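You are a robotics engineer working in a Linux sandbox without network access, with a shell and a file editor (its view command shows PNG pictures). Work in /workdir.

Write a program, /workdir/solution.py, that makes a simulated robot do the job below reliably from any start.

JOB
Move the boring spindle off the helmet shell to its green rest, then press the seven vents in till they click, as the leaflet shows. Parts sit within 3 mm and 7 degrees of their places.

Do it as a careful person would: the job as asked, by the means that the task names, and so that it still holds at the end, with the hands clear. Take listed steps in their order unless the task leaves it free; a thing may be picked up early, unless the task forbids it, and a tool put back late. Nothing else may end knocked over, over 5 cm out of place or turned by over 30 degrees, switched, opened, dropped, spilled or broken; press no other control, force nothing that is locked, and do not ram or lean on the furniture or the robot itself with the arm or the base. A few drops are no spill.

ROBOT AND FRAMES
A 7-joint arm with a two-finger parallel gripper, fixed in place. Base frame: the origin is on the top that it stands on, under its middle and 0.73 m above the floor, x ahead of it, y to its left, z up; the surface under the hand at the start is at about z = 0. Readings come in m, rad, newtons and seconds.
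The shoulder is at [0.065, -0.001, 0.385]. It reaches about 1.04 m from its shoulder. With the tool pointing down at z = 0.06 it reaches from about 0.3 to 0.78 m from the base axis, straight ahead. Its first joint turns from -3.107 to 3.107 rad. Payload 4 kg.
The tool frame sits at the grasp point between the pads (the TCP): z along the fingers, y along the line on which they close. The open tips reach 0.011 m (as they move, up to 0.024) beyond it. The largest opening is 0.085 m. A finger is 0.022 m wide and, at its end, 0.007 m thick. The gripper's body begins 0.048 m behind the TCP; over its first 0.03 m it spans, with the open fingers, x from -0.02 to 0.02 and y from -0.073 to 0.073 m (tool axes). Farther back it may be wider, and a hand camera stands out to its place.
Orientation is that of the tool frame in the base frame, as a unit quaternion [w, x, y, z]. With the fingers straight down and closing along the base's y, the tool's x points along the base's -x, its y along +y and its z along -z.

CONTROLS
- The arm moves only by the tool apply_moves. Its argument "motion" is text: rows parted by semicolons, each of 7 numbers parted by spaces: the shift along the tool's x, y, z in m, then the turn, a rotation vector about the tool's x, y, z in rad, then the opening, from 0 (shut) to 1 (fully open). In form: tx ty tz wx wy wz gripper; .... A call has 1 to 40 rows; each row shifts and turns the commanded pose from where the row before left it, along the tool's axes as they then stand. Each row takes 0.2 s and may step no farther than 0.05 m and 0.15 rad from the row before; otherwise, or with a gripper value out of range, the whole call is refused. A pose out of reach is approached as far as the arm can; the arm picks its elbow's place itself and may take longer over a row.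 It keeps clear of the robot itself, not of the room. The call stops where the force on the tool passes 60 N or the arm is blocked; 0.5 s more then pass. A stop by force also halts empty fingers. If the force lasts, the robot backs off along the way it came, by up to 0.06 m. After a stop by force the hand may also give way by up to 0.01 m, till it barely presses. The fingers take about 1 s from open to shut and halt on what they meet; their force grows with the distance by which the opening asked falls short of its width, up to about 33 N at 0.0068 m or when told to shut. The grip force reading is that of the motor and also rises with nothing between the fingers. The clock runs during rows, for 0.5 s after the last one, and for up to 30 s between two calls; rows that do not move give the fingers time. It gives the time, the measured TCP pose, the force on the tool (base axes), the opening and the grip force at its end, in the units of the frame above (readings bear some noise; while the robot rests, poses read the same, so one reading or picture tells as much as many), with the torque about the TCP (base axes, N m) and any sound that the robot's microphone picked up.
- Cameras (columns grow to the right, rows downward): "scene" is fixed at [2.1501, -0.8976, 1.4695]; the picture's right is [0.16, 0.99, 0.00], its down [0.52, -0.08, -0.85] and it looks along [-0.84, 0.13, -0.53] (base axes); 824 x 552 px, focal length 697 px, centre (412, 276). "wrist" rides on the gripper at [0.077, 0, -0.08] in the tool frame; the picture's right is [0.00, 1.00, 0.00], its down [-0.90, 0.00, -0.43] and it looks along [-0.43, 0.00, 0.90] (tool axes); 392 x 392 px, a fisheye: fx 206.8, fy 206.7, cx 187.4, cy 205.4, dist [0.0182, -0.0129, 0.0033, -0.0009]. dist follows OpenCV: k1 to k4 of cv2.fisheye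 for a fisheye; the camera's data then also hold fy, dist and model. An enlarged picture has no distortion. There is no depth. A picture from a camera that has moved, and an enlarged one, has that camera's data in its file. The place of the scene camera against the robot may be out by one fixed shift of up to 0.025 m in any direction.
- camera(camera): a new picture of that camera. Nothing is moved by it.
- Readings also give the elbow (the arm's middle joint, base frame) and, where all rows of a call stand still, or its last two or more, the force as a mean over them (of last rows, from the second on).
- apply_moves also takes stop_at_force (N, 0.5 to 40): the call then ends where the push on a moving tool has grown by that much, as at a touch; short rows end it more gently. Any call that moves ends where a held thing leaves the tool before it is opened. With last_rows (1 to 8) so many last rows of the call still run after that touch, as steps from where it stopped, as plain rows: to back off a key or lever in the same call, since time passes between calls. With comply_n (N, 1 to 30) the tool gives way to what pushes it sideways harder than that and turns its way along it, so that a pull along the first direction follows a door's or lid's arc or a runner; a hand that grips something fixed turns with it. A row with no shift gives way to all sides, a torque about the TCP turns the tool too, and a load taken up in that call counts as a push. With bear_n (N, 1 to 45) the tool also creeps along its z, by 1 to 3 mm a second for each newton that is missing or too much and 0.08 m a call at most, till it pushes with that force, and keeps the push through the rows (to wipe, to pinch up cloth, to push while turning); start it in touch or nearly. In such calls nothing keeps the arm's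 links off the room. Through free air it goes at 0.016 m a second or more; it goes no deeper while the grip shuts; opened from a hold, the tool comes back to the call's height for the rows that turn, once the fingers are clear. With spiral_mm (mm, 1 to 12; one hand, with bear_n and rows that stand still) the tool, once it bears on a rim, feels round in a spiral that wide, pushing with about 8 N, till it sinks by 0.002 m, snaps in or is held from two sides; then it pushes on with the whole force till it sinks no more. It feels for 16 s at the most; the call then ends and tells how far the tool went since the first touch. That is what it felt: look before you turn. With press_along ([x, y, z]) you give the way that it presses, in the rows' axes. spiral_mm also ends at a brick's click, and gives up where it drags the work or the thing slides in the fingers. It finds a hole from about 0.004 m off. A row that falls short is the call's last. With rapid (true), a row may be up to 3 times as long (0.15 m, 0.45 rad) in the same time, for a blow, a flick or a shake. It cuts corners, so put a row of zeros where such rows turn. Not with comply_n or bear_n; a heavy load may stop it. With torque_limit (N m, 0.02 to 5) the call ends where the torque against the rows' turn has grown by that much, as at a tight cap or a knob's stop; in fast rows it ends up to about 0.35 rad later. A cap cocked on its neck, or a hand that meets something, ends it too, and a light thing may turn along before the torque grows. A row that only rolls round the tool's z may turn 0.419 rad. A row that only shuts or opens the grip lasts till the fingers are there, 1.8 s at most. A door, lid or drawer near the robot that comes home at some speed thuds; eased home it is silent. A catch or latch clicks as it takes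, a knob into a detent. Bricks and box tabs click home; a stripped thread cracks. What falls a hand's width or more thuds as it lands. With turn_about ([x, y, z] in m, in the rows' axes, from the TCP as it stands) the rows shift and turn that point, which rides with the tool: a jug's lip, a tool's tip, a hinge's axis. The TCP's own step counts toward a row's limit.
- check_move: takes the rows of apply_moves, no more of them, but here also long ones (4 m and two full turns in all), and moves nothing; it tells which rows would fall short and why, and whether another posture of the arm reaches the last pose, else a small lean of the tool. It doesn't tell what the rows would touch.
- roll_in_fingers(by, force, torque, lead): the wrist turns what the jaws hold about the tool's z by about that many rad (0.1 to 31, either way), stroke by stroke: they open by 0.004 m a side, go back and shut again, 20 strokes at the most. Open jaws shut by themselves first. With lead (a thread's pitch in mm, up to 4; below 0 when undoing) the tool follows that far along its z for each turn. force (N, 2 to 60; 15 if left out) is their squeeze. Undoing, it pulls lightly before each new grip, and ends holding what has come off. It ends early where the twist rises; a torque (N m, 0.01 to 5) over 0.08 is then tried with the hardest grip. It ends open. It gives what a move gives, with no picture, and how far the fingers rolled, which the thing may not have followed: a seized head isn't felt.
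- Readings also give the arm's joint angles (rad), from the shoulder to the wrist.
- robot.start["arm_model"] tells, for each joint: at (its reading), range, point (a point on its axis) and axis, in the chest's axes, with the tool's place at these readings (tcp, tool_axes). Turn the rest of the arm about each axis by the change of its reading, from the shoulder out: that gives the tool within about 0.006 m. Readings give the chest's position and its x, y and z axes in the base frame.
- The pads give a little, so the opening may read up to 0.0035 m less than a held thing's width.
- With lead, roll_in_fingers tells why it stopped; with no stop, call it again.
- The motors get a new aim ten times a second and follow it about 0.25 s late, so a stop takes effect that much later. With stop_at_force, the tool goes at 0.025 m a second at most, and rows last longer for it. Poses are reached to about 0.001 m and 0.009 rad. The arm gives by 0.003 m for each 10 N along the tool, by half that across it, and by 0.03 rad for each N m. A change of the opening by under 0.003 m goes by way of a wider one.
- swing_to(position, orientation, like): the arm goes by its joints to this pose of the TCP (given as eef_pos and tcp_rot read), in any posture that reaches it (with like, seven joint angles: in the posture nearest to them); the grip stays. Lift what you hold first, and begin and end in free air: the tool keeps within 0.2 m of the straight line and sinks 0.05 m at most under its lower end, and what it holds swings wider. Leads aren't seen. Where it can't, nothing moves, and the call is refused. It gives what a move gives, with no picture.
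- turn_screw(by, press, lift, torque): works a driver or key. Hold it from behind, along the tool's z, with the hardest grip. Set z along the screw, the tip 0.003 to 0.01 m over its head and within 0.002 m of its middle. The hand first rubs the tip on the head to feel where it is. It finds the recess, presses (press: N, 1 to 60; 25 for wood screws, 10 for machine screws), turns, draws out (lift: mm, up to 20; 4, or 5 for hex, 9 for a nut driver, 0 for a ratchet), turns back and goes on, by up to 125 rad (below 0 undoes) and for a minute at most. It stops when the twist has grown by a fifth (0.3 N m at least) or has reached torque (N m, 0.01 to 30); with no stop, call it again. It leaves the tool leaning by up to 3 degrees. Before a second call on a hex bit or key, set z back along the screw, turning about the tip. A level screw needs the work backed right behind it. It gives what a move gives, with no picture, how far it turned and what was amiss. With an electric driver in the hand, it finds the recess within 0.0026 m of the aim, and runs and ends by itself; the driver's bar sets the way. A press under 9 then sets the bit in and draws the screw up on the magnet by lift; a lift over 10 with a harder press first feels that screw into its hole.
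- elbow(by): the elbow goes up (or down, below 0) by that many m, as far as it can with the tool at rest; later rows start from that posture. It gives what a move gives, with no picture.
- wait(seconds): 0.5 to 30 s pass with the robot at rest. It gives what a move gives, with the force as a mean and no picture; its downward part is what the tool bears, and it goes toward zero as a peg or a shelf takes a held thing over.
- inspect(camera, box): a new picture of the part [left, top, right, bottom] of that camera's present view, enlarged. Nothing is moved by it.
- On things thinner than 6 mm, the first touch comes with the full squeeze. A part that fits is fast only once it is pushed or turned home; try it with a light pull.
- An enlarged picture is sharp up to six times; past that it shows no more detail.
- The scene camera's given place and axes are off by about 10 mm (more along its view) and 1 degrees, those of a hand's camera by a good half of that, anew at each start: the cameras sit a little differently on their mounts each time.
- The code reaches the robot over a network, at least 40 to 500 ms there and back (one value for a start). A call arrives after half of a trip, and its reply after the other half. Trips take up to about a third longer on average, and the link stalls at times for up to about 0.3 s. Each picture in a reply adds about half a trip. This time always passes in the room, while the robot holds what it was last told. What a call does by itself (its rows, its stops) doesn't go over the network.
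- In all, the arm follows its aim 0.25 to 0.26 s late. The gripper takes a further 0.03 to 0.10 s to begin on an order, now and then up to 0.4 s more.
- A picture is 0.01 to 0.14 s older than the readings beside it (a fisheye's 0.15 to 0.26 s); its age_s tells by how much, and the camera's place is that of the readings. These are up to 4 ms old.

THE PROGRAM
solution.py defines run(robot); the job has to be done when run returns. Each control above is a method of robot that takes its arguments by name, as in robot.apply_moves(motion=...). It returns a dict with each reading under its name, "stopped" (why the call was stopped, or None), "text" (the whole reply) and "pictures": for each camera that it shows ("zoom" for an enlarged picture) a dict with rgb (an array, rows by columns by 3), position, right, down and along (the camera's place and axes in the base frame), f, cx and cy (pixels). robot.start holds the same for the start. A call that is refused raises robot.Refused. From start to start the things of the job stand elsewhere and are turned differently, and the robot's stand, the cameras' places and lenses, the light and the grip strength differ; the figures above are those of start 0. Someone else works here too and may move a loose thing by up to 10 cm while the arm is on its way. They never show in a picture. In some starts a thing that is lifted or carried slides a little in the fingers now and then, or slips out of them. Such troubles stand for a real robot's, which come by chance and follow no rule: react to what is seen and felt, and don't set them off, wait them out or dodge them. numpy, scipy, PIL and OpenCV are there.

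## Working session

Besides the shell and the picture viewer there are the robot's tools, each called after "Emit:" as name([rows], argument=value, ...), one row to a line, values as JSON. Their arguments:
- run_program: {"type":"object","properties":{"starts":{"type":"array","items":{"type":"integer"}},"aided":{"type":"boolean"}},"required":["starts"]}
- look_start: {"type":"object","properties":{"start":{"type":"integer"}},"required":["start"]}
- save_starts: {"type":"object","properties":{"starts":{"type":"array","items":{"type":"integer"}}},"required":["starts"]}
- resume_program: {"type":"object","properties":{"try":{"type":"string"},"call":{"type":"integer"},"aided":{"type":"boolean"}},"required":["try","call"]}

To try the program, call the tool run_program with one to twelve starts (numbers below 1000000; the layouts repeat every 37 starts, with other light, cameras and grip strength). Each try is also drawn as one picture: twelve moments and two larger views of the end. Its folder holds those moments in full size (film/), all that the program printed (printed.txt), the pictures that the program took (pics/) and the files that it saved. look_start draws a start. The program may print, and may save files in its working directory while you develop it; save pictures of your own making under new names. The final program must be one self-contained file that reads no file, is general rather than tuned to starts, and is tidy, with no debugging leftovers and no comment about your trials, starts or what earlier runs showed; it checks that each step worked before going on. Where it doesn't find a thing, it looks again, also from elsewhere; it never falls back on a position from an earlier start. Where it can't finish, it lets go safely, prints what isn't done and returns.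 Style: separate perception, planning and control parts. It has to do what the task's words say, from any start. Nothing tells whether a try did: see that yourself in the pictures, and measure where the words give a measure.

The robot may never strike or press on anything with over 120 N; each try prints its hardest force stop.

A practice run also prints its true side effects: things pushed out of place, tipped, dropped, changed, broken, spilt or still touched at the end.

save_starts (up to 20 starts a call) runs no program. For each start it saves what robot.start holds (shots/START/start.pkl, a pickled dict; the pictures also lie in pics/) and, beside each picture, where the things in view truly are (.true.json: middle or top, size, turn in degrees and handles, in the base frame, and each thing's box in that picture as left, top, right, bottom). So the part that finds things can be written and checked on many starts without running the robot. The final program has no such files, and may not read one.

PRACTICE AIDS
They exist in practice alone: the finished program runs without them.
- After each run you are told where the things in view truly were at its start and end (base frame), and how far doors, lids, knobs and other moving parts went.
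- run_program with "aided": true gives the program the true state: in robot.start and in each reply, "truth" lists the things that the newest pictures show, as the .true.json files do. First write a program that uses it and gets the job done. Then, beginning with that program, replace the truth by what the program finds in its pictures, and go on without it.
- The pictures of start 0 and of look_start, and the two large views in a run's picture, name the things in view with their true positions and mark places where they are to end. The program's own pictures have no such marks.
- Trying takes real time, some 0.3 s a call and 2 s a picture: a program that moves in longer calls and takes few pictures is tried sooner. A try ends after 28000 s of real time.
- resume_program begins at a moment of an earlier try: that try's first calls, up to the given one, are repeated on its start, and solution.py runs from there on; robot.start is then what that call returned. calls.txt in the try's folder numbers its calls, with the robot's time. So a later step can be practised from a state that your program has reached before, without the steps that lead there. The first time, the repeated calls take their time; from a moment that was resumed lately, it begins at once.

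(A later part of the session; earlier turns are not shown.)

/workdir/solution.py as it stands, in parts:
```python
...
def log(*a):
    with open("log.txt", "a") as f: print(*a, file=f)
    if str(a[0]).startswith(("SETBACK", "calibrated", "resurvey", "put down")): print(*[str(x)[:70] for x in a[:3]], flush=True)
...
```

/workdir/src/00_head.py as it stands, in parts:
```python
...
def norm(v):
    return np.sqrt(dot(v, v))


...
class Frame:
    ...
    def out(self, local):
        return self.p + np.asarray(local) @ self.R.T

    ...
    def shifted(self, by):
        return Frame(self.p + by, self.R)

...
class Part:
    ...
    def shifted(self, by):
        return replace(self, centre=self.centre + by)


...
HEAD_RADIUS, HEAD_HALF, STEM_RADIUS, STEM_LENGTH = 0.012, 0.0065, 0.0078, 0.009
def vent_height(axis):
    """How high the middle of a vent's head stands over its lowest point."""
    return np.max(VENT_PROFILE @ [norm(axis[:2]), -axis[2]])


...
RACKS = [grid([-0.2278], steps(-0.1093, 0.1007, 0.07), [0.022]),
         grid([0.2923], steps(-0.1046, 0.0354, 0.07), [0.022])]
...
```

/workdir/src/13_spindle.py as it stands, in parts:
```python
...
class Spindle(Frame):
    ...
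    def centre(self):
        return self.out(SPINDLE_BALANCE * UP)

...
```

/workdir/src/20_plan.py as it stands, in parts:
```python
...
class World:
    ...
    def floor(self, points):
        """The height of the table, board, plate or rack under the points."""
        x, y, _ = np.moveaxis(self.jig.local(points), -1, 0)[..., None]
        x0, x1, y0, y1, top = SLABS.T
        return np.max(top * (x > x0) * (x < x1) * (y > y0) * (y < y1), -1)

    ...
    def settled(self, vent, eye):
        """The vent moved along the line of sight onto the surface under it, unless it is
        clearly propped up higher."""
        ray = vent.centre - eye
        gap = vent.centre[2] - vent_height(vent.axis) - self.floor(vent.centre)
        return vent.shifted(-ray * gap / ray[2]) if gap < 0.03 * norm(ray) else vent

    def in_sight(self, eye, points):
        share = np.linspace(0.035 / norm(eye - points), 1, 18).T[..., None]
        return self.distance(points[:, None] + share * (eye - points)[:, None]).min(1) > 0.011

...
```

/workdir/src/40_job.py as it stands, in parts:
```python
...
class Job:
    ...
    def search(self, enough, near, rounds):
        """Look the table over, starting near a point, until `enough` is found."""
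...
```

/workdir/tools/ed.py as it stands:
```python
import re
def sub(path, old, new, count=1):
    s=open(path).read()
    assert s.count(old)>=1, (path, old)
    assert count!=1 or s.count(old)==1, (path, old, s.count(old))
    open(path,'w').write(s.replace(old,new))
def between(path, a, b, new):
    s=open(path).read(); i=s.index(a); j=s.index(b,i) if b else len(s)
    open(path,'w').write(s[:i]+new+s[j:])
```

```bash
cd /workdir && cat src/10_cam.py src/11_calib.py src/13_spindle.py
```

```text
# ======================================================================================
# Perception
# ======================================================================================

class Picture:
    """An image with its camera. `mount` is the camera's error: a shift and a turn."""

    def __init__(self, data, mount=np.zeros(6)):
        self.data = data
        self.rgb = np.asarray(data["rgb"], np.float32)
        axes = Rotation.from_matrix(np.c_[data["right"], data["down"], data["along"]])
        self.given = Frame(np.array(data["position"], float), axes.as_matrix())
        self.camera = Frame(self.given.out(mount[:3]), self.given.R @ turn(mount[3:]))
        self.focal = np.array([data["f"], data.get("fy", data["f"])])
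        self.middle = np.array([data["cx"], data["cy"]]) - 0.5
        self.fisheye = data.get("model") == "fisheye"

    def _stretch(self, theta):
        return np.polyval(np.r_[self.data["dist"][::-1], 1], theta ** 2)

    def project(self, points):
        v = self.camera.local(points)
        if not self.fisheye:
            return v[..., :2] / np.maximum(v[..., 2:], 1e-6) * self.focal + self.middle
        theta = np.arctan2(norm(v[..., :2]), v[..., 2])
        return unit(v[..., :2]) * (theta * self._stretch(theta))[..., None] * self.focal + self.middle

    def rays(self, pixels):
        xy = (np.asarray(pixels, float) - self.middle) / self.focal
        if not self.fisheye:
            return unit(np.concatenate([xy, np.ones_like(xy[..., :1])], -1)) @ self.camera.R.T
        theta = norm(xy)
        for _ in range(6):
            theta = norm(xy) / self._stretch(theta)
        theta = theta[..., None]
        return np.concatenate([unit(xy) * np.sin(theta), np.cos(theta)], -1) @ self.camera.R.T

    def on_plane(self, pixels, height):
        rays = self.rays(pixels)
        return self.camera.p + rays * (height - self.camera.p[2]) / rays[..., 2:]

    def pixel_size(self, points):
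        return norm(points - self.camera.p) / self.focal[0]

    def shows(self, points, radius):
        """Whether things of that radius at the points lie wholly within the picture."""
        pixels, border = self.project(points), (radius / self.pixel_size(points))[..., None]
        size = np.array(self.rgb.shape[1::-1])
        return np.all((pixels > border) & (pixels < size - border), -1)

    def colours(self, points):
        """The colours seen at an (n, m, 3) array of points."""
        pixels = self.project(points).astype(np.float32)
        return cv2.remap(self.rgb, pixels, None, cv2.INTER_LINEAR, borderMode=cv2.BORDER_REPLICATE)

    def balanced(self, rgb):
        """Colours without the cast that the picture's grey things have."""
        samples = self.rgb[::6, ::6].reshape(-1, 3)
        top = samples.max(1)
        greys = np.r_[samples[(top > 40) & (top < 250) & (samples.min(1) > 0.68 * top)], [(1, 1, 1)]]
        cast = np.median(greys / greys.max(1, keepdims=True), 0)
        return np.minimum(rgb / cast, 255).astype(np.float32)

    def plane(self, centre, a, b, offsets):
        """The picture as painted on the plane through the centre; a runs along its rows."""
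        return self.colours(centre + offsets[None, :, None] * a + offsets[:, None, None] * b)

    def patch(self, point, step, half):
        """A pinhole picture aimed at the point, with `step` m to a pixel there."""
        along = unit(point - self.camera.p)
        right = unit(np.cross(self.camera.R[:, 1], along))
        down = np.cross(along, right)
        fine = max(1, round(step / self.pixel_size(point)))
        size = 2 * int(half / step)
        offsets = (np.arange(size * fine) + 0.5 - size * fine / 2) * step / fine
        rgb = cv2.resize(self.plane(point, right, down, offsets), (size, size),
                         interpolation=cv2.INTER_AREA)
        return Picture(dict(rgb=rgb, position=self.camera.p, right=right, down=down, along=along,
                            f=norm(point - self.camera.p) / step, cx=size / 2, cy=size / 2))


def sample(image, pixels):
    return map_coordinates(image, [pixels[..., 1], pixels[..., 0]], order=1, mode="nearest")


HUES = {"red": (-16, 12), "orange": (10, 40), "yellow": (36, 72), "green": (110, 170), "blue": (185, 250)}


def has_colour(rgb, name):
    """Which of the balanced colours are of that name. Glare pales them and turns orange yellow."""
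    hue, saturation, value = np.moveaxis(cv2.cvtColor(rgb / 255, cv2.COLOR_RGB2HSV), -1, 0)
    glare = value > 0.97
    coloured = saturation > np.where(glare, 0.12, 0.25)
    if name == "white":
        return ~coloured & (value > 0.15)
    low, high = HUES[name]
    if name == "orange":
        high = np.where(glare & (saturation < 0.36), 63, high)
    return coloured & (value > 0.12) & ((hue - low) % 360 < high - low)


def blobs(picture, colour):
    """The patches of a colour: a picture of their numbers, their widths and their middles."""
    mask = binary_fill_holes(has_colour(picture.balanced(picture.rgb), colour)).astype(np.uint8)
    mask = cv2.morphologyEx(mask, cv2.MORPH_OPEN, np.ones((3, 3), np.uint8))
    _, numbers, stats, middles = cv2.connectedComponentsWithStats(mask)
    return numbers - 1, np.sqrt(stats[1:, cv2.CC_STAT_AREA]), middles[1:]


def sightings(picture, colour, width, low, high):
    """Where there may be a thing of that colour and width, between two heights: (place, misfit)."""
    found = []
    for pixels, middle in zip(*blobs(picture, colour)[1:]):
        ray = picture.rays(middle)
        height = picture.camera.p[2] + ray[2] * picture.focal[0] * width / pixels
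        place = picture.on_plane(middle, np.clip(height, low, high))
        misfit = abs(np.log(pixels * picture.pixel_size(place) / width))
        if ray[2] < -0.1 and misfit < 0.6:
            found.append((place, misfit))
    return found


def find_jig(picture):
    """The jig's frame, roughly, from the spindle's orange cap and the green rest; or None."""
    cap_height, rest_height = COLLARS[0].centre[2] + CAP_MIDDLE, REST_TOP[2] - REST_DEPTH / 3
    best, least = None, np.inf
    for cap, cap_misfit in sightings(picture, "orange", SPINDLE_WIDTH, cap_height, cap_height):
        for rest, rest_misfit in sightings(picture, "green", 0.04, rest_height, rest_height):
            span = (rest - cap)[:2]
            stretch = abs(norm(span) - norm(REST_TOP[:2]))
            misfit = cap_misfit + rest_misfit + stretch / 0.03
            if stretch < 0.035 and misfit < least:
                yaw = np.arctan2(span[1], span[0]) - np.arctan2(REST_TOP[1], REST_TOP[0])
                best, least = level_frame(cap[0], cap[1], yaw), misfit
    return best


# The round marks that the camera is calibrated on, in groups that are fixed to each other:
# (marks, their radius, how far the group may stand from its drawn place).
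MARKS = [([collar], COLLAR_RADIUS, 0.0007) for collar in COLLARS[1:]]
MARKS += [([Part(hole, UP) for hole in holes], RACK_HOLE_RADIUS, 0.002) for holes in RACKS]
MARKS += [([Part(REST_TOP, UP, "green")], REST_RADIUS, 0.002)]


@dataclass
class Survey:
    """What is known of the fixed things: the jig's frame, the camera's mounting error, and how
    far each group of marks stands from its drawn place."""
    jig: Frame
    mount: np.ndarray
    offsets: np.ndarray

    def numbers(self):
        yaw = np.arctan2(self.jig.R[1, 0], self.jig.R[0, 0])
        return np.r_[self.jig.p[:2], yaw, self.mount, self.offsets.ravel()]

    @staticmethod
    def from_numbers(x):
        return Survey(level_frame(*x[:3]), x[3:9], x[9:].reshape(-1, 2))

    def discs(self):
        """The marks in the base frame, with their radii."""
        return [(mark.shifted(offset @ across(mark.axis)).out_of(self.jig), radius)
                for (marks, radius, _), offset in zip(MARKS, self.offsets) for mark in marks]

    def collars(self):
        return [COLLARS[0].out_of(self.jig)] + [disc for disc, _ in self.discs()[:len(COLLARS) - 1]]

    def seat(self, number):
        """Where the vent of that number is to sit."""
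        collar = self.collars()[number]
        return collar.shifted(collar.axis * HEAD_HALF)

    def rest(self):
        return self.discs()[-1][0].centre


def sight_disc(picture, disc, radius, reach):
    """The pixel of the middle of a dark or green disc that is within `reach` of its place."""
    step, band = 0.0004, np.clip(reach / 5, 0.001, 0.003)
    a, b = across(disc.axis)
    n, m = int(reach / step), int((radius + 2 * band) / step)
    rgb = np.log(picture.plane(disc.centre, a, b, np.arange(-n - m, n + m + 1) * step) + 20)
    shade = rgb[..., 0] - rgb[..., 1] if disc.colour == "green" else rgb.mean(-1)
    offsets = np.arange(-m, m + 1) * step
    beyond = (np.hypot(*np.meshgrid(offsets, offsets)) - radius) / band
    kernel = beyond * np.exp(-beyond ** 2)
    kernel /= np.where(kernel > 0, kernel[kernel > 0].sum(), -kernel[kernel < 0].sum())
    contrast = cv2.matchTemplate(shade, kernel.astype(np.float32), cv2.TM_CCORR)
    _, top, _, (u, v) = cv2.minMaxLoc(contrast)
    if top < 0.12 or not (0 < u < 2 * n and 0 < v < 2 * n):
        return None
    du, dv = ((high - low) / (2 * (2 * top - low - high) + 1e-9) for low, high in
              (contrast[v, [u - 1, u + 1]], contrast[[v - 1, v + 1], u]))
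    return picture.project(disc.centre + step * ((u - n + du) * a + (v - n + dv) * b))


def adjust(survey, views, reach, tolerance, before, spread):
    """Sight the discs in the views (picture data, which discs are unhidden in it) and fit the
    survey to them, within about `spread` of the one before. Returns it and the sightings' misses."""
    seen = []
    for data, unhidden in views:
        picture = Picture(data, survey.mount)
        for index, (disc, radius) in enumerate(survey.discs()):
            facing = angle(disc.axis, picture.camera.p - disc.centre) < 0.85
            if unhidden[index] and facing and picture.shows(disc.centre, radius + 0.004):
                pixel = sight_disc(picture, disc, radius, reach)
                if pixel is not None:
                    seen.append((index, picture.given.p, picture.given.R,
                                 picture.rays(pixel) @ picture.camera.R))
    if len(seen) < 2:
        return survey, np.full(1, np.inf)
    index, eyes, axes, rays = (np.array(column) for column in zip(*seen))

    def misses(x):
        guess = Survey.from_numbers(x)
        points = np.array([disc.centre for disc, _ in guess.discs()])[index]
        ahead = np.einsum("ni,nij->nj", points - eyes, axes) - guess.mount[:3]
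        return np.cross(ahead @ turn(guess.mount[3:]), rays)

    def strain(x):
        return np.r_[np.arctan(misses(x).ravel() / tolerance), 0.3 * wrap(x - before.numbers()) / spread]

    fit = least_squares(strain, survey.numbers(), x_scale=0.01)
    return Survey.from_numbers(fit.x), norm(misses(fit.x))


# How far a survey's numbers may be out: at first, and when only the jig may have been nudged.
UNKNOWN = np.r_[[1] * 3, [0.008] * 3, [0.015] * 3, np.repeat([play for _, _, play in MARKS], 2)]
NUDGED = np.r_[0.02, 0.02, 0.03, UNKNOWN[3:] / 300]
# The collars stand proud, which biases the fitted mount; this offsets that for things near the hand.
CLOSE_UP = np.array([0, -0.0012, 0, -0.003, 0, 0])


def calibrate(before, views, spread):
    survey = before
    for reach, tolerance in ((0.024, 0.004), (0.010, 0.0015), (0.004, 0.0005), (0.003, 0.0004)):
        survey, misses = adjust(survey, views, reach, tolerance, before, spread)
    return survey, misses


def spindle_rings():
    """Points on the spindle's rings in its own frame, ring by ring: their outward directions,
    and the normals of the faces under and over them."""
    corner = np.linspace(0, np.pi / 2, 7)
    turns = np.concatenate([k * np.pi / 2 + np.r_[corner, [np.pi / 2] * 7] for k in range(4)])
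    out = np.c_[np.cos(turns), np.sin(turns), 0 * turns]
    quarter = np.c_[np.r_[[1] * 7, np.linspace(1, -1, 9)[1:-1]], np.ones(14), np.zeros(14)]
    core = np.concatenate([quarter @ turn(UP * k * np.pi / 2).T for k in range(4)])
    half, radius, height = SPINDLE_PROFILE.T[..., None, None]
    points = core * (half - radius) + out * radius + UP * height
    line = np.r_[[(0, -SPINDLE_BIT)], SPINDLE_PROFILE[:, ::2], [(0, SPINDLE_TOP)]]
    widening, rise = unit(np.diff(line, axis=0)).T[..., None, None]
    faces = out * rise - UP * widening
    return points, np.broadcast_to(out, points.shape), faces[:-1], faces[1:]


RING_POINTS, RING_OUT, RING_UNDER, RING_OVER = spindle_rings()
RING_LENGTHS = norm(np.roll(RING_POINTS, 1, 1) - np.roll(RING_POINTS, -1, 1)) / 2


def spindle_distance(local):
    """About how far points in the spindle's own frame are from it."""
    half, radius = (np.interp(local[..., 2], SPINDLE_PROFILE[:, 2], column)
                    for column in SPINDLE_PROFILE.T[:2])
    aside = norm(np.maximum(np.abs(local[..., :2]) - (half - radius)[..., None], 0)) - radius
    return np.maximum(aside, np.maximum(local[..., 2] - SPINDLE_TOP, -SPINDLE_BIT - local[..., 2]))


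@dataclass(eq=False)
class Spindle(Frame):
    """The spindle's frame: the foot of its flange, with z towards the cap."""
    score: float = 0.0

    @property
    def centre(self):
        return self.out(SPINDLE_BALANCE * UP)

    @property
    def cap(self):
        return self.out(CAP_MIDDLE * UP)

    def moved(self, change):
        R = turn(change[3:]) @ self.R
        return replace(self, p=self.centre + change[:3] - SPINDLE_BALANCE * R[:, 2], R=R)

    def edges(self, eye):
        """Points, tangents and weights of the edges that are seen from the eye."""
        eye = self.local(eye)
        sight = unit(eye - RING_POINTS)
        under, over = dot(sight, RING_UNDER) > 0.03, dot(sight, RING_OVER) > 0.03
        clearness = np.where(under & over, 0.15, 1.0)
        clearness[[-4, -3]] = 1
        seen = under | over
        points, tangents = [RING_POINTS[seen]], [np.cross(UP, RING_OUT[seen])]
        weights = [(clearness * RING_LENGTHS)[seen]]
        for low, high in zip(RING_POINTS, RING_POINTS[1:]):
            length = high[0, 2] - low[0, 2]
            if length > 0.003:
                bearings = np.cross(unit((low - eye) * [1, 1, 0]), unit(eye * [1, 1, 0]))[:, 2]
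                count = int(length / 0.003)
                for k in (bearings.argmin(), bearings.argmax()):
                    points.append(np.linspace(low[k], high[k], count + 2)[1:-1])
                    tangents.append(np.tile(UP, (count, 1)))
                    weights.append(np.full(count, 0.003))
        points, tangents, weights = map(np.concatenate, (points, tangents, weights))
        rays = points[:, None] + unit(eye - points)[:, None] * np.geomspace(0.001, 0.15, 24)[:, None]
        seen = spindle_distance(rays).min(1) > -0.0003
        return self.out(points[seen]), tangents[seen] @ self.R.T, weights[seen]


def find_cap(picture, near, jig):
    """The likeliest place on the table, rather near the given one, of the orange cap; or None."""
    found = [(misfit + 2 * norm(place - near), place)
             for place, misfit in sightings(picture, "orange", 0.041, 0.02, 0.33)
             if misfit < 0.4 and np.all(np.abs(jig.local(place)[:2]) < (0.6, 0.4))
             and angle(place - picture.camera.p, picture.camera.R[:, 2]) < 0.8]
    return min(found, key=lambda pair: pair[0])[1] if found else None


COMPASS = spokes(UP, 16)[:, :2]
SPINDLE_TURNS = np.concatenate([axes_along(axis) @ turn_about(UP, circle(6) / 4)
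                                for axis in directions(12)])


class CapView:
    """A picture of the spindle near a point: its edges, and the outline of its orange cap."""

    def __init__(self, picture, point):
        self.patch = picture.patch(point, 0.0005, 0.17)
        self.edges = EdgeMap(self.patch, 1.0, 0.8)
        numbers, widths, middles = blobs(self.patch, "orange")
        self.shows_cap = len(widths) > 0 and widths.max() > 20
        if self.shows_cap:
            k = np.argmax(widths - 0.2 * norm(middles - self.patch.middle))
            self.extents = (np.argwhere(numbers == k)[:, ::-1] @ COMPASS.T).max(0) + 0.5
            self.ray = self.patch.rays(middles[k])

    def misses(self, cap, R):
        """By how many pixels a cap at that place, turned so, would reach past the one seen,
        towards each point of the compass."""
        points = RING_POINTS[-3:].reshape(-1, 3) - CAP_MIDDLE * UP
        sight = np.einsum("...i,...ij->...j", self.patch.camera.p - cap, R)[..., None, :] - points
        facing = [dot(sight, faces[-3:].reshape(-1, 3)) > 0 for faces in (RING_UNDER, RING_OVER)]
        points = cap[..., None, :] + np.any(facing, 0)[..., None] * points @ np.swapaxes(R, -1, -2)
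        return (self.patch.project(points) @ COMPASS.T).max(-2) - self.extents

    def misfit(self, cap, R):
        return np.minimum(np.abs(self.misses(cap, R)), 20).mean(-1) / 25 if self.shows_cap else 0.0


def settle_spindle(views, rivals):
    """The one of the rivals that fits the views best after settling."""
    settled = [settle([view.edges for view in views], rival, [12, 9, 6, 4, 3, 2, 2],
                      np.diag([0.001] * 3 + [0.02] * 3)) for rival in rivals]
    return max(settled, key=lambda s: s.score - np.mean([view.misfit(s.cap, s.R) for view in views]))


def meeting_point(eyes, rays):
    """The point nearest to all the rays."""
    flatten = np.eye(3) - rays[:, :, None] * rays[:, None]
    return np.linalg.lstsq(flatten.sum(0), np.einsum("nij,nj->i", flatten, eyes), rcond=None)[0]


def fit_spindle(views):
    """The spindle in any posture, from two or more views of its cap. The cap's outlines give
    the candidates, and the edges of the whole choose among them."""
    def misses(cap, R):
        return np.stack([view.misses(cap, R) for view in views], -2)

    def under(cap, R):
        return Spindle(cap - CAP_MIDDLE * R[:, 2], R)

    cap = meeting_point(np.array([view.patch.camera.p for view in views]),
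                        np.array([view.ray for view in views]))
    unshifted = misses(cap, SPINDLE_TURNS) @ (np.eye(16) - COMPASS @ COMPASS.T / 8)
    rivals = []
    for R in SPINDLE_TURNS[np.argsort(np.abs(unshifted).sum((1, 2)))[:60]]:
        if len(rivals) < 6 and all(angle(R[:, 2], other.R[:, 2]) > 0.4 for other in rivals):
            x = least_squares(lambda x: misses(cap + x[:3], turn(x[3:]) @ R).ravel(), np.zeros(6),
                              loss="soft_l1", x_scale=[0.001] * 3 + [0.05] * 3, max_nfev=20).x
            rivals.append(under(cap + x[:3], turn(x[3:]) @ R))
    best = settle_spindle(views, rivals)
    swung = turn(0.2 * spokes(best.R[:, 2], 6)) @ best.R
    return settle_spindle(views, [best] + [under(best.cap, R) for R in swung])


def spindle_in_hand(picture, tool, held):
    """How the spindle sits in the fingers (tool frame), having slid or swung from `held`."""
    expected = held.out_of(tool)
    view = CapView(picture, expected.out(0.11 * UP))
    near = settle_spindle([view], [expected])
    if near.score > SURE and norm(near.p - expected.p) < 0.004:
        return near.within(tool)
    x, z, swing = grid(steps(-0.03, 0.03, 0.003), steps(-0.009, 0.03, 0.003), steps(-0.8, 0.8, 0.08)).T
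    swings = turn_about(EY, swing)
    places, turns = tool.out(swings @ held.p + np.c_[x, 0 * x, z]), tool.R @ swings @ held.R
    coarse = EdgeMap(view.patch, 1.5, 4.0)
    points, _, _, doubled, weights = coarse.outline(expected)
    pixels = view.patch.project(places[:, None] + expected.local(points) @ np.swapaxes(turns, 1, 2))
    merit = sum(sample(coarse.direction[..., k], pixels) * doubled[:, k] for k in (0, 1)) @ weights
    merit -= 0.3 * view.misfit(places + CAP_MIDDLE * turns[..., 2], turns)
    rivals = [near]
    for k in np.argsort(-merit)[:40]:
        if len(rivals) < 7 and all(norm(places[k] - other.p) > 0.008 for other in rivals[1:]):
            rivals.append(Spindle(places[k], turns[k]))
    return settle_spindle([view], rivals).within(tool)
```

```bash
cd /workdir && python - <<'E'
import glob,re,numpy as np
rows=[]
for f in sorted(glob.glob('runs/0[12][0-9]_start*/log.txt')):
    if int(f.split('/')[1][:3])<17: continue
    for l in open(f):
        m=re.search(r'saw (\w+) ([\d.]+) \[([^\]]*)\] \[([^\]]*)\] \| true (\w+) err \[([^\]]*)\]',l)
        if m:
            e=np.array(m.group(6).split(),float); s=float(m.group(2))
            if np.linalg.norm(e)<40 and (s>0.5 or m.group(1) in('red','blue')): rows.append((s,*e,f))
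a=np.array([r[:4] for r in rows]); print(len(a)); print(np.percentile(a[:,3],[0.5,2,10,50,90,98,99.5]))
for r in rows:
    if abs(r[3])>10: print(r)
E
```

```text
825
[-9.076 -6.752 -4.3   -0.8    0.6    2.608  5.2  ]
(0.62, np.float64(-3.2), np.float64(1.5), np.float64(-10.7), 'runs/018_start2/log.txt')
(0.35, np.float64(-9.9), np.float64(16.2), np.float64(11.1), 'runs/019_start16/log.txt')
(0.69, np.float64(1.8), np.float64(-1.0), np.float64(-10.5), 'runs/020_start29/log.txt')
```

```bash
cd /workdir && cp -r src src_bak_020 && python - <<'E'
exec(open('tools/ed.py').read())
between('src/20_plan.py','    def settled(self, vent, eye):','    def in_sight(','''    def settled(self, vent, eye):
        """The vent moved along the line of sight into a rack's hole or onto the surface under
        it, unless it clearly stands higher or lower than that."""
        ray = vent.centre - eye
        gap = vent.centre[2] - vent_height(vent.axis) - self.floor(vent.centre)
        sunk = vent.shifted(-ray * (gap + STEM_LENGTH) / ray[2])
        holes = self.jig.out(np.concatenate(RACKS))
        if vent.axis[2] > 0.95 and norm((holes - sunk.centre)[:, :2]).min() < 0.004 and gap < 0.002:
            return sunk
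        return vent.shifted(-ray * gap / ray[2]) if abs(gap) < 0.03 * norm(ray) else vent

''')
E
grep -n "saw yellow" runs/020_start26/log.txt | head -20; grep -n "calibrated\|resurvey" runs/020_start26/log.txt
```

```text
52:  saw yellow 0.87 [0.781  0.2564 0.0213] [-0.0158  0.0048  0.9999] | true yel err [ 3.1  0.4 -4.2] tilt 0 (mine 1) yaw 175.0
55:  saw yellow 0.88 [0.1823 0.378  0.026 ] [ 0.0193 -0.0053  0.9998] | true yel err [-2.7  0.  -2.5] tilt 0 (mine 1) yaw 0.0
66:  saw yellow 0.91 [0.1845 0.3795 0.0261] [ 0.0013 -0.007   1.    ] | true yel err [-0.5  1.5 -2.4] tilt 0 (mine 0) yaw 0.0
71:  saw yellow 0.9 [0.1849 0.3786 0.0287] [ 0.0076 -0.001   1.    ] | true yel err [-0.1  0.6  0.2] tilt 0 (mine 0) yaw 0.0
82:  saw yellow 0.71 [0.7814 0.2548 0.0223] [-0.0133  0.0289  0.9995] | true yel err [ 3.4 -1.3 -3.2] tilt 0 (mine 2) yaw 175.0
160:  saw yellow 0.89 [0.1853 0.3791 0.0285] [-0.0339 -0.0191  0.9992] | true yel err [ 0.5  1.1 -0. ] tilt 0 (mine 2) yaw 0.0
170:  saw yellow 0.91 [0.185  0.3788 0.0275] [-0.0314 -0.032   0.999 ] | true yel err [ 0.1  1.  -1. ] tilt 0 (mine 3) yaw -1.0
188:  saw yellow 0.9 [0.7786 0.2567 0.0243] [-0.0166 -0.0012  0.9999] | true yel err [ 0.6  0.7 -1.2] tilt 0 (mine 1) yaw 175.0
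219:  saw yellow 0.88 [0.1856 0.3775 0.0276] [0.0064 0.0055 1.    ] | true yel err [ 0.5  0.5 -0.9] tilt 0 (mine 0) yaw -2.0
229:  saw yellow 0.86 [0.1844 0.3778 0.0275] [0.0144 0.0021 0.9999] | true yel err [ 0.3 -0.2 -1. ] tilt 0 (mine 1) yaw -1.0
244:  saw yellow 0.81 [0.1849 0.3772 0.0286] [ 0.0087 -0.0075  0.9999] | true yel err [0.9 0.2 0.1] tilt 0 (mine 1) yaw -2.0
256:  saw yellow 0.89 [0.1846 0.377  0.0284] [ 0.0063 -0.0124  0.9999] | true yel err [ 0.6  0.1 -0.1] tilt 0 (mine 1) yaw -1.0
270:  saw yellow 0.95 [0.1846 0.3774 0.0283] [ 0.0033 -0.0023  1.    ] | true yel err [ 0.6  0.4 -0.2] tilt 0 (mine 0) yaw -2.0
282:  saw yellow 0.91 [0.184  0.3783 0.0274] [ 0.0323 -0.063   0.9975] | true yel err [-0.2  1.6 -1.1] tilt 0 (mine 4) yaw -2.0
297:  saw yellow 0.86 [0.1857 0.3781 0.0284] [-0.005  -0.01    0.9999] | true yel err [-0.3  0.1 -0.1] tilt 0 (mine 1) yaw -4.0
315:  saw yellow 0.96 [0.1846 0.3776 0.0286] [0.001  0.0014 1.    ] | true yel err [ 0.6 -0.4  0.1] tilt 0 (mine 0) yaw -6.0
329:  saw yellow 0.92 [0.1857 0.3786 0.0287] [0.0117 0.0196 0.9997] | true yel err [ 0.6 -0.5  0.2] tilt 0 (mine 1) yaw -1.0
343:  saw yellow 0.98 [0.1852 0.3789 0.0288] [ 0.02   -0.0108  0.9997] | true yel err [ 0.1 -0.   0.3] tilt 0 (mine 1) yaw 0.0
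357:  saw yellow 0.87 [0.1858 0.3778 0.0287] [0.0042 0.0065 1.    ] | true yel err [0.7 0.8 0.2] tilt 0 (mine 0) yaw 0.0
371:  saw yellow 0.9 [0.1848 0.3793 0.0282] [-0.0042  0.0042  1.    ] | true yel err [ 0.8  1.3 -0.3] tilt 0 (mine 0) yaw 0.0
16:calibrated [0.413  0.2778 0.    ] 0.18629093930192953 [ 0.0014 -0.     -0.0095 -0.0019  0.0001  0.0032] [ 0.0001  0.      0.      0.      0.0001  0.0001  0.0001 -0.     -0.0001 -0.0001  0.0002  0.0001  0.0003 -0.0001 -0.0001  0.      0.0001 -0.    ] 25 5.3604268922433764e-05 1.0
46:resurvey [ 0.5266 -0.5858 -0.7673] [0.2419 0.37   0.1375 0.1245 0.2284 0.4499]
```

```bash
cd /workdir && python tools/build.py && python -c "import solution"
```

```text
2235 lines
```

Emit:
run_program(starts=[63,37,38,39,40,41,42,43,44,45,46,47], aided=true)

```text
start 63: the program ran to its end; ended at 542 s after 325 calls; force stops 0; side effects: none; picture: runs/021_start63/film.png
truly, at the start (base frame, m): boring spindle middle [0.414, 0.277, 0.242], turned 0.0 degrees; red vent middle [0.146, 0.244, 0.021], turned -68.0 degrees; blue vent middle [0.471, 0.077, 0.011], turned 1.0 degrees; yellow vent middle [0.185, 0.378, 0.024], turned 0.0 degrees; yellow vent middle [0.778, 0.256, 0.021], turned 175.0 degrees; blue vent middle [0.12, 0.396, 0.021], turned -93.0 degrees; red vent middle [0.575, 0.097, 0.011], turned 88.0 degrees; white vent middle [0.133, 0.185, 0.021], turned 138.0 degrees
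truly, at the end (base frame, m): boring spindle middle [0.605, 0.363, 0.206], turned -1.0 degrees; red vent middle [0.468, 0.309, 0.168], turned 173.0 degrees; blue vent middle [0.413, 0.331, 0.168], turned 68.0 degrees; yellow vent middle [0.357, 0.245, 0.168], turned -88.0 degrees; yellow vent middle [0.359, 0.308, 0.168], turned 43.0 degrees; blue vent middle [0.412, 0.226, 0.169], turned 82.0 degrees; red vent middle [0.463, 0.248, 0.169], turned 88.0 degrees; white vent middle [0.414, 0.277, 0.183], turned 90.0 degrees; helmet shell jig middle [0.448, 0.278, 0.095], turned 0.0 degrees; shell vent kit board middle [0.43, 0.273, 0.011], turned 0.0 degrees
calibrated [0.4124 0.2772 0.    ] 0.000926982138251427
SETBACK what was held slipped out of the fingers
put down [0.6124 0.2172 0.033 ] [-0.7071 -0.7071 -0.    ]
put down [0.5874 0.1922 0.0365] [-0.  0.  1.]
Done: the spindle is on its rest and the seven vents have clicked in.

start 37: the program ran to its end; ended at 417 s after 252 calls; force stops 0; side effects: none; picture: runs/021_start37/film.png
truly, at the start (base frame, m): boring spindle middle [0.264, 0.327, 0.242], turned 0.0 degrees; red vent middle [0.139, 0.166, 0.021], turned 98.0 degrees; blue vent middle [0.494, 0.124, 0.011], turned -45.0 degrees; yellow vent middle [-0.024, 0.314, 0.021], turned 48.0 degrees; yellow vent middle [0.609, 0.358, 0.021], turned -16.0 degrees; blue vent middle [0.214, 0.496, 0.011], turned -14.0 degrees; red vent middle [0.585, 0.26, 0.022], turned -93.0 degrees; white vent middle [-0.051, 0.243, 0.021], turned -94.0 degrees; helmet shell jig middle [0.298, 0.328, 0.095], turned 0.0 degrees; shell vent leaflet middle [-0.06, 0.595, 0.133], turned 0.0 degrees; shell vent kit board middle [0.28, 0.323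, 0.011], turned 0.0 degrees
truly, at the end (base frame, m): boring spindle middle [0.455, 0.413, 0.206], turned 0.0 degrees; red vent middle [0.317, 0.359, 0.169], turned -77.0 degrees; blue vent middle [0.262, 0.276, 0.169], turned -62.0 degrees; yellow vent middle [0.207, 0.295, 0.168], turned 37.0 degrees; yellow vent middle [0.209, 0.358, 0.168], turned 102.0 degrees; blue vent middle [0.263, 0.381, 0.168], turned -89.0 degrees; red vent middle [0.313, 0.298, 0.169], turned 26.0 degrees; white vent middle [0.264, 0.327, 0.183], turned -146.0 degrees; helmet shell jig middle [0.298, 0.328, 0.095], turned 0.0 degrees; shell vent kit board middle [0.28, 0.323, 0.011], turned 0.0 degrees
calibrated [0.2627 0.3279 0.    ] -0.05150954783875357
Done: the spindle is on its rest and the seven vents have clicked in.

start 38: the program ran to its end; ended at 466 s after 281 calls; force stops 0; side effects: none; picture: runs/021_start38/film.png
truly, at the start (base frame, m): boring spindle middle [0.488, -0.026, 0.242], turned -45.0 degrees; red vent middle [0.363, -0.175, 0.011], turned -39.0 degrees; blue vent middle [0.794, -0.272, 0.021], turned -15.0 degrees; yellow vent middle [0.211, 0.143, 0.021], turned -61.0 degrees; yellow vent middle [0.442, -0.263, 0.012], turned -69.0 degrees; blue vent middle [0.258, 0.124, 0.021], turned 90.0 degrees; red vent middle [0.751, -0.245, 0.021], turned 26.0 degrees; white vent middle [0.2, 0.045, 0.021], turned -168.0 degrees
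truly, at the end (base frame, m): boring spindle middle [0.685, -0.1, 0.206], turned -45.0 degrees; red vent middle [0.549, -0.042, 0.169], turned -98.0 degrees; blue vent middle [0.452, -0.061, 0.169], turned -130.0 degrees; yellow vent middle [0.426, -0.009, 0.168], turned -53.0 degrees; yellow vent middle [0.472, 0.034, 0.169], turned 126.0 degrees; blue vent middle [0.526, 0.013, 0.168], turned -64.0 degrees; red vent middle [0.502, -0.081, 0.169], turned -38.0 degrees; white vent middle [0.488, -0.026, 0.183], turned 98.0 degrees; helmet shell jig middle [0.513, -0.049, 0.095], turned -45.0 degrees; shell vent kit board middle [0.497, -0.04, 0.011], turned -45.0 degrees
calibrated [ 0.488  -0.0237  0.    ] -45.00804770004623
put down [ 0.4279 -0.2605  0.0165] [-0. -0.  1.]
Done: the spindle is on its rest and the seven vents have clicked in.

start 39: the program ran to its end; ended at 533 s after 275 calls; force stops 0; side effects: none; picture: runs/021_start39/film.png
truly, at the start (base frame, m): boring spindle middle [0.363, 0.327, 0.242], turned 0.0 degrees; red vent middle [0.183, 0.146, 0.011], turned -15.0 degrees; blue vent middle [0.734, 0.216, 0.021], turned 133.0 degrees; yellow vent middle [0.068, 0.395, 0.021], turned 80.0 degrees; yellow vent middle [0.465, 0.145, 0.011], turned 169.0 degrees; blue vent middle [0.085, 0.311, 0.022], turned -93.0 degrees; red vent middle [0.721, 0.292, 0.021], turned -128.0 degrees; white vent middle [0.307, 0.142, 0.011], turned 120.0 degrees
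truly, at the end (base frame, m): boring spindle middle [0.555, 0.413, 0.206], turned 0.0 degrees; red vent middle [0.418, 0.359, 0.169], turned 143.0 degrees; blue vent middle [0.362, 0.276, 0.169], turned 48.0 degrees; yellow vent middle [0.307, 0.295, 0.168], turned 122.0 degrees; yellow vent middle [0.309, 0.358, 0.168], turned -143.0 degrees; blue vent middle [0.363, 0.381, 0.168], turned 119.0 degrees; red vent middle [0.412, 0.298, 0.168], turned -169.0 degrees; white vent middle [0.363, 0.327, 0.183], turned 67.0 degrees; helmet shell jig middle [0.398, 0.328, 0.095], turned 0.0 degrees; shell vent kit board middle [0.38, 0.323, 0.011], turned 0.0 degrees
calibrated [0.3626 0.3282 0.    ] 0.19353948794900583
put down [0.0622 0.4421 0.0265] [-0.  0.  1.]
Done: the spindle is on its rest and the seven vents have clicked in.

start 40: the program ran to its end; ended at 698 s after 411 calls; force stops 0; side effects: none; picture: runs/021_start40/film.png
truly, at the start (base frame, m): boring spindle middle [0.264, 0.327, 0.242], turned 0.0 degrees; red vent middle [0.237, 0.126, 0.012], turned 166.0 degrees; blue vent middle [0.451, 0.092, 0.011], turned 23.0 degrees; yellow vent middle [0.24, 0.526, 0.011], turned 172.0 degrees; yellow vent middle [0.537, 0.46, 0.021], turned 92.0 degrees; blue vent middle [0.071, 0.322, 0.021], turned 107.0 degrees; red vent middle [0.559, 0.117, 0.011], turned -18.0 degrees; white vent middle [-0.024, 0.467, 0.021], turned 59.0 degrees
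truly, at the end (base frame, m): boring spindle middle [0.455, 0.413, 0.206], turned -1.0 degrees; red vent middle [0.313, 0.298, 0.169], turned 44.0 degrees; blue vent middle [0.263, 0.381, 0.169], turned 175.0 degrees; yellow vent middle [0.207, 0.295, 0.168], turned -164.0 degrees; yellow vent middle [0.209, 0.358, 0.169], turned 107.0 degrees; blue vent middle [0.263, 0.276, 0.169], turned -6.0 degrees; red vent middle [0.318, 0.358, 0.169], turned 65.0 degrees; white vent middle [0.264, 0.327, 0.183], turned -26.0 degrees; helmet shell jig middle [0.298, 0.328, 0.095], turned 0.0 degrees; shell vent kit board middle [0.28, 0.323, 0.011], turned 0.0 degrees
calibrated [0.2635 0.3268 0.    ] 0.03777827167759509
put down [0.4886 0.1169 0.013 ] [ 0.0007 -1.     -0.    ]
put down [0.4886 0.1169 0.0165] [0. 0. 1.]
put down [0.4385 0.2419 0.0365] [-0.  0.  1.]
put down [0.5136 0.1169 0.013 ] [ 0.0007 -1.      0.    ]
put down [0.5136 0.1169 0.0165] [0. 0. 1.]
Done: the spindle is on its rest and the seven vents have clicked in.

start 41: the program ran to its end; ended at 513 s after 328 calls; force stops 0; side effects: none; picture: runs/021_start41/film.png
truly, at the start (base frame, m): boring spindle middle [0.364, 0.327, 0.242], turned 0.0 degrees; red vent middle [0.167, 0.292, 0.022], turned 127.0 degrees; blue vent middle [0.696, 0.243, 0.021], turned -146.0 degrees; yellow vent middle [0.093, 0.335, 0.021], turned 16.0 degrees; yellow vent middle [0.686, 0.099, 0.011], turned 3.0 degrees; blue vent middle [0.178, 0.169, 0.021], turned 106.0 degrees; red vent middle [0.714, 0.329, 0.021], turned -146.0 degrees; white vent middle [0.164, 0.121, 0.011], turned 48.0 degrees
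truly, at the end (base frame, m): boring spindle middle [0.555, 0.413, 0.206], turned 0.0 degrees; red vent middle [0.418, 0.359, 0.169], turned 96.0 degrees; blue vent middle [0.362, 0.276, 0.169], turned 132.0 degrees; yellow vent middle [0.307, 0.295, 0.168], turned 39.0 degrees; yellow vent middle [0.309, 0.358, 0.168], turned 122.0 degrees; blue vent middle [0.363, 0.381, 0.168], turned -97.0 degrees; red vent middle [0.413, 0.298, 0.169], turned 143.0 degrees; white vent middle [0.364, 0.327, 0.183], turned 86.0 degrees; helmet shell jig middle [0.398, 0.328, 0.095], turned 0.0 degrees; shell vent kit board middle [0.38, 0.323, 0.011], turned 0.0 degrees
calibrated [0.3628 0.3278 0.    ] -0.036547426136782156
put down [0.5127 0.1177 0.013 ] [-0.0006 -1.     -0.    ]
put down [0.5127 0.1177 0.0165] [0. 0. 1.]
Done: the spindle is on its rest and the seven vents have clicked in.

start 42: the program ran to its end; ended at 584 s after 311 calls; force stops 0; side effects: none; picture: runs/021_start42/film.png
truly, at the start (base frame, m): boring spindle middle [0.453, 0.01, 0.242], turned -45.0 degrees; red vent middle [0.275, -0.037, 0.021], turned -52.0 degrees; blue vent middle [0.556, -0.359, 0.011], turned 158.0 degrees; yellow vent middle [0.583, 0.158, 0.012], turned 143.0 degrees; yellow vent middle [0.622, -0.293, 0.021], turned -74.0 degrees; blue vent middle [0.153, 0.162, 0.021], turned -32.0 degrees; red vent middle [0.362, -0.124, 0.021], turned -160.0 degrees; white vent middle [0.184, 0.082, 0.022], turned -156.0 degrees; helmet shell jig middle [0.478, -0.014, 0.095], turned -45.0 degrees
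truly, at the end (base frame, m): boring spindle middle [0.649, -0.065, 0.206], turned -45.0 degrees; red vent middle [0.514, -0.006, 0.169], turned 137.0 degrees; blue vent middle [0.416, -0.025, 0.169], turned 121.0 degrees; yellow vent middle [0.436, 0.07, 0.168], turned 113.0 degrees; yellow vent middle [0.39, 0.027, 0.168], turned -173.0 degrees; blue vent middle [0.49, 0.048, 0.168], turned -143.0 degrees; red vent middle [0.467, -0.046, 0.168], turned 169.0 degrees; white vent middle [0.453, 0.01, 0.183], turned -93.0 degrees; helmet shell jig middle [0.478, -0.014, 0.095], turned -45.0 degrees; shell vent kit board middle [0.462, -0.005, 0.011], turned -45.0 degrees
calibrated [0.4519 0.0104 0.    ] -44.972570894656705
put down [0.71   0.0919 0.013 ] [-0.7074  0.7068 -0.    ]
put down [0.7277 0.0742 0.0165] [-0. -0.  1.]
SETBACK the vent has been moved
Done: the spindle is on its rest and the seven vents have clicked in.

start 43: the program ran to its end; ended at 607 s after 371 calls; force stops 0; side effects: none; picture: runs/021_start43/film.png
truly, at the start (base frame, m): boring spindle middle [0.453, 0.01, 0.242], turned -45.0 degrees; red vent middle [0.299, 0.248, 0.022], turned -140.0 degrees; blue vent middle [0.532, -0.402, 0.011], turned 9.0 degrees; yellow vent middle [0.335, 0.313, 0.021], turned -108.0 degrees; yellow vent middle [0.67, 0.03, 0.011], turned 160.0 degrees; blue vent middle [0.164, 0.088, 0.021], turned 129.0 degrees; red vent middle [0.729, -0.228, 0.021], turned -85.0 degrees; white vent middle [0.569, 0.134, 0.011], turned -165.0 degrees; helmet shell jig middle [0.478, -0.014, 0.095], turned -45.0 degrees
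truly, at the end (base frame, m): boring spindle middle [0.649, -0.065, 0.206], turned -45.0 degrees; red vent middle [0.513, -0.006, 0.168], turned -48.0 degrees; blue vent middle [0.49, 0.048, 0.169], turned 85.0 degrees; yellow vent middle [0.39, 0.027, 0.168], turned 101.0 degrees; yellow vent middle [0.436, 0.07, 0.168], turned -171.0 degrees; blue vent middle [0.416, -0.025, 0.169], turned 138.0 degrees; red vent middle [0.467, -0.046, 0.169], turned -50.0 degrees; white vent middle [0.453, 0.01, 0.183], turned 178.0 degrees; helmet shell jig middle [0.478, -0.014, 0.095], turned -45.0 degrees; shell vent kit board middle [0.462, -0.005, 0.011], turned -45.0 degrees
calibrated [0.453  0.0097 0.    ] -44.976426685498765
put down [ 0.446  -0.2802  0.013 ] [-0.7068 -0.7074 -0.    ]
put down [ 0.4461 -0.3155  0.0165] [-0.  0.  1.]
put down [0.269  0.2854 0.0265] [-0. -0.  1.]
SETBACK what was held slipped out of the fingers
SETBACK what was held slipped out of the fingers
Done: the spindle is on its rest and the seven vents have clicked in.

start 44: the program ran to its end; ended at 456 s after 278 calls; force stops 0; side effects: none; picture: runs/021_start44/film.png
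truly, at the start (base frame, m): boring spindle middle [0.364, 0.327, 0.242], turned 0.0 degrees; red vent middle [0.046, 0.405, 0.021], turned 19.0 degrees; blue vent middle [0.688, 0.138, 0.011], turned 76.0 degrees; yellow vent middle [0.044, 0.451, 0.021], turned 71.0 degrees; yellow vent middle [0.697, 0.262, 0.021], turned 11.0 degrees; blue vent middle [0.332, 0.5, 0.011], turned 39.0 degrees; red vent middle [0.615, 0.125, 0.012], turned 160.0 degrees; white vent middle [0.321, 0.142, 0.011], turned 137.0 degrees; helmet shell jig middle [0.398, 0.328, 0.095], turned 0.0 degrees
truly, at the end (base frame, m): boring spindle middle [0.555, 0.413, 0.206], turned 0.0 degrees; red vent middle [0.412, 0.298, 0.169], turned 5.0 degrees; blue vent middle [0.362, 0.276, 0.169], turned 78.0 degrees; yellow vent middle [0.309, 0.358, 0.168], turned 58.0 degrees; yellow vent middle [0.307, 0.295, 0.168], turned -144.0 degrees; blue vent middle [0.363, 0.381, 0.169], turned 23.0 degrees; red vent middle [0.418, 0.358, 0.168], turned -110.0 degrees; white vent middle [0.364, 0.327, 0.183], turned 76.0 degrees; helmet shell jig middle [0.398, 0.328, 0.095], turned 0.0 degrees; shell vent kit board middle [0.38, 0.323, 0.011], turned 0.0 degrees
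calibrated [0.3627 0.3264 0.    ] 0.22679938461966406
put down [0.5135 0.117  0.0165] [0. 0. 1.]
Done: the spindle is on its rest and the seven vents have clicked in.

start 45: the program ran to its end; ended at 515 s after 252 calls; force stops 0; side effects: none; picture: runs/021_start45/film.png
truly, at the start (base frame, m): boring spindle middle [0.453, 0.01, 0.242], turned -45.0 degrees; red vent middle [0.18, 0.082, 0.021], turned -72.0 degrees; blue vent middle [0.756, -0.18, 0.021], turned 81.0 degrees; yellow vent middle [0.254, 0.241, 0.021], turned -76.0 degrees; yellow vent middle [0.687, -0.3, 0.021], turned 90.0 degrees; blue vent middle [0.406, 0.235, 0.021], turned -58.0 degrees; red vent middle [0.393, -0.218, 0.011], turned 89.0 degrees; white vent middle [0.307, 0.262, 0.021], turned 20.0 degrees
truly, at the end (base frame, m): boring spindle middle [0.649, -0.065, 0.206], turned -45.0 degrees; red vent middle [0.514, -0.006, 0.168], turned -30.0 degrees; blue vent middle [0.49, 0.048, 0.169], turned 152.0 degrees; yellow vent middle [0.436, 0.07, 0.168], turned -99.0 degrees; yellow vent middle [0.39, 0.026, 0.168], turned -125.0 degrees; blue vent middle [0.416, -0.025, 0.169], turned -86.0 degrees; red vent middle [0.467, -0.046, 0.169], turned 112.0 degrees; white vent middle [0.453, 0.01, 0.183], turned -51.0 degrees; helmet shell jig middle [0.478, -0.014, 0.095], turned -45.0 degrees; shell vent kit board middle [0.462, -0.005, 0.011], turned -45.0 degrees
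calibrated [0.4522 0.0106 0.    ] -44.99571991363501
Done: the spindle is on its rest and the seven vents have clicked in.

start 46: the program ran to its end; ended at 448 s after 253 calls; force stops 0; side effects: none; picture: runs/021_start46/film.png
truly, at the start (base frame, m): boring spindle middle [0.453, 0.01, 0.242], turned -45.0 degrees; red vent middle [0.163, 0.141, 0.021], turned -33.0 degrees; blue vent middle [0.372, -0.19, 0.011], turned 35.0 degrees; yellow vent middle [0.182, 0.075, 0.021], turned 121.0 degrees; yellow vent middle [0.548, -0.343, 0.011], turned 84.0 degrees; blue vent middle [0.53, 0.199, 0.011], turned -145.0 degrees; red vent middle [0.598, -0.327, 0.021], turned 41.0 degrees; white vent middle [0.282, 0.24, 0.021], turned -110.0 degrees
truly, at the end (base frame, m): boring spindle middle [0.649, -0.065, 0.206], turned -45.0 degrees; red vent middle [0.513, -0.006, 0.169], turned -172.0 degrees; blue vent middle [0.416, -0.025, 0.168], turned 26.0 degrees; yellow vent middle [0.436, 0.07, 0.169], turned 36.0 degrees; yellow vent middle [0.39, 0.027, 0.168], turned -144.0 degrees; blue vent middle [0.49, 0.048, 0.168], turned -166.0 degrees; red vent middle [0.467, -0.046, 0.169], turned 28.0 degrees; white vent middle [0.453, 0.01, 0.183], turned 115.0 degrees; helmet shell jig middle [0.478, -0.014, 0.095], turned -45.0 degrees; shell vent kit board middle [0.462, -0.005, 0.011], turned -45.0 degrees
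calibrated [0.4517 0.0104 0.    ] -44.957682908021376
Done: the spindle is on its rest and the seven vents have clicked in.

start 47: the program ran to its end; ended at 595 s after 340 calls; force stops 0; side effects: none; picture: runs/021_start47/film.png
truly, at the start (base frame, m): boring spindle middle [0.488, -0.026, 0.242], turned -45.0 degrees; red vent middle [0.205, 0.033, 0.021], turned -64.0 degrees; blue vent middle [0.665, -0.218, 0.022], turned -10.0 degrees; yellow vent middle [0.267, 0.18, 0.021], turned 94.0 degrees; yellow vent middle [0.738, -0.291, 0.021], turned -93.0 degrees; blue vent middle [0.636, 0.149, 0.011], turned -37.0 degrees; red vent middle [0.465, -0.295, 0.011], turned 7.0 degrees; white vent middle [0.326, -0.094, 0.021], turned 92.0 degrees; helmet shell jig middle [0.513, -0.049, 0.095], turned -45.0 degrees; shell vent kit board middle [0.497, -0.04, 0.011], turned -45.0 degrees
truly, at the end (base frame, m): boring spindle middle [0.685, -0.101, 0.206], turned -46.0 degrees; red vent middle [0.549, -0.042, 0.168], turned 0.0 degrees; blue vent middle [0.452, -0.061, 0.168], turned -2.0 degrees; yellow vent middle [0.426, -0.009, 0.168], turned 105.0 degrees; yellow vent middle [0.472, 0.034, 0.168], turned 11.0 degrees; blue vent middle [0.526, 0.013, 0.168], turned 135.0 degrees; red vent middle [0.502, -0.081, 0.168], turned 17.0 degrees; white vent middle [0.488, -0.026, 0.183], turned 123.0 degrees; helmet shell jig middle [0.513, -0.049, 0.095], turned -45.0 degrees; shell vent kit board middle [0.497, -0.04, 0.011], turned -45.0 degrees
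calibrated [ 0.4881 -0.0249  0.    ] -44.886494962590874
put down [0.7637 0.0393 0.0075] [-0. -0. -1.]
put down [ 0.4107 -0.2442  0.013 ] [-1.    -0.002 -0.   ]
put down [ 0.4107 -0.2442  0.0165] [-0. -0.  1.]
Done: the spindle is on its rest and the seven vents have clicked in.
```

```bash
cd /workdir && ls runs | tail -13 && grep -c . solution.py && for s in 63 37 38 39 40 41 42 43 44 45 46 47; do echo "== $s: $(grep -c 'snap' runs/021_start$s/log.txt) snap lines; thuds $(grep -c thud runs/021_start$s/log.txt); seats: $(grep SEAT runs/021_start$s/log.txt | sed -E 's/.*proud ([-0-9.e]+) tilt ([0-9.]+).*/\1 \2/' | awk '{printf "%.1f/%.0f ", $1*1000, $2}')"; done
```

```text
020_start6
021_start37
021_start38
021_start39
021_start40
021_start41
021_start42
021_start43
021_start44
021_start45
021_start46
021_start47
021_start63
1864
== 63: 21 snap lines; thuds 0; seats: 0.3/1 1.2/1 0.8/0 1.9/1 1.1/1 0.7/2 0.7/1 
== 37: 21 snap lines; thuds 0; seats: -0.1/1 -0.4/0 0.4/0 0.3/2 0.2/1 -0.4/3 -1.0/4 
== 38: 21 snap lines; thuds 0; seats: -0.4/0 -0.1/2 -0.1/2 1.4/1 0.9/1 1.5/1 -0.1/2 
== 39: 21 snap lines; thuds 0; seats: 0.4/0 0.5/1 0.2/1 0.3/2 0.6/1 -0.4/2 -0.8/1 
== 40: 21 snap lines; thuds 0; seats: 1.3/0 0.0/1 0.8/3 0.5/2 0.6/2 0.4/1 0.2/2 
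== 41: 21 snap lines; thuds 0; seats: 1.5/0 0.1/0 0.5/1 1.5/0 1.5/1 1.2/2 -0.4/4 
== 42: 21 snap lines; thuds 0; seats: -0.2/3 -0.5/0 0.1/1 0.4/3 -0.3/1 0.1/2 -0.5/5 
== 43: 21 snap lines; thuds 0; seats: 1.5/0 1.6/1 1.6/1 -0.2/1 0.8/4 0.7/1 1.6/1 
== 44: 21 snap lines; thuds 0; seats: 0.7/1 -0.4/0 0.5/0 0.8/0 1.5/4 -0.1/2 -0.9/1 
== 45: 21 snap lines; thuds 0; seats: 1.0/0 0.6/2 0.4/1 1.1/1 1.5/1 0.9/2 -0.0/0 
== 46: 21 snap lines; thuds 0; seats: 0.5/1 -0.4/0 -0.4/3 0.0/1 0.2/1 0.4/1 -0.7/3 
== 47: 21 snap lines; thuds 0; seats: -0.7/0 -0.5/2 0.4/0 -0.1/3 0.4/1 0.1/2 -1.1/1 
```

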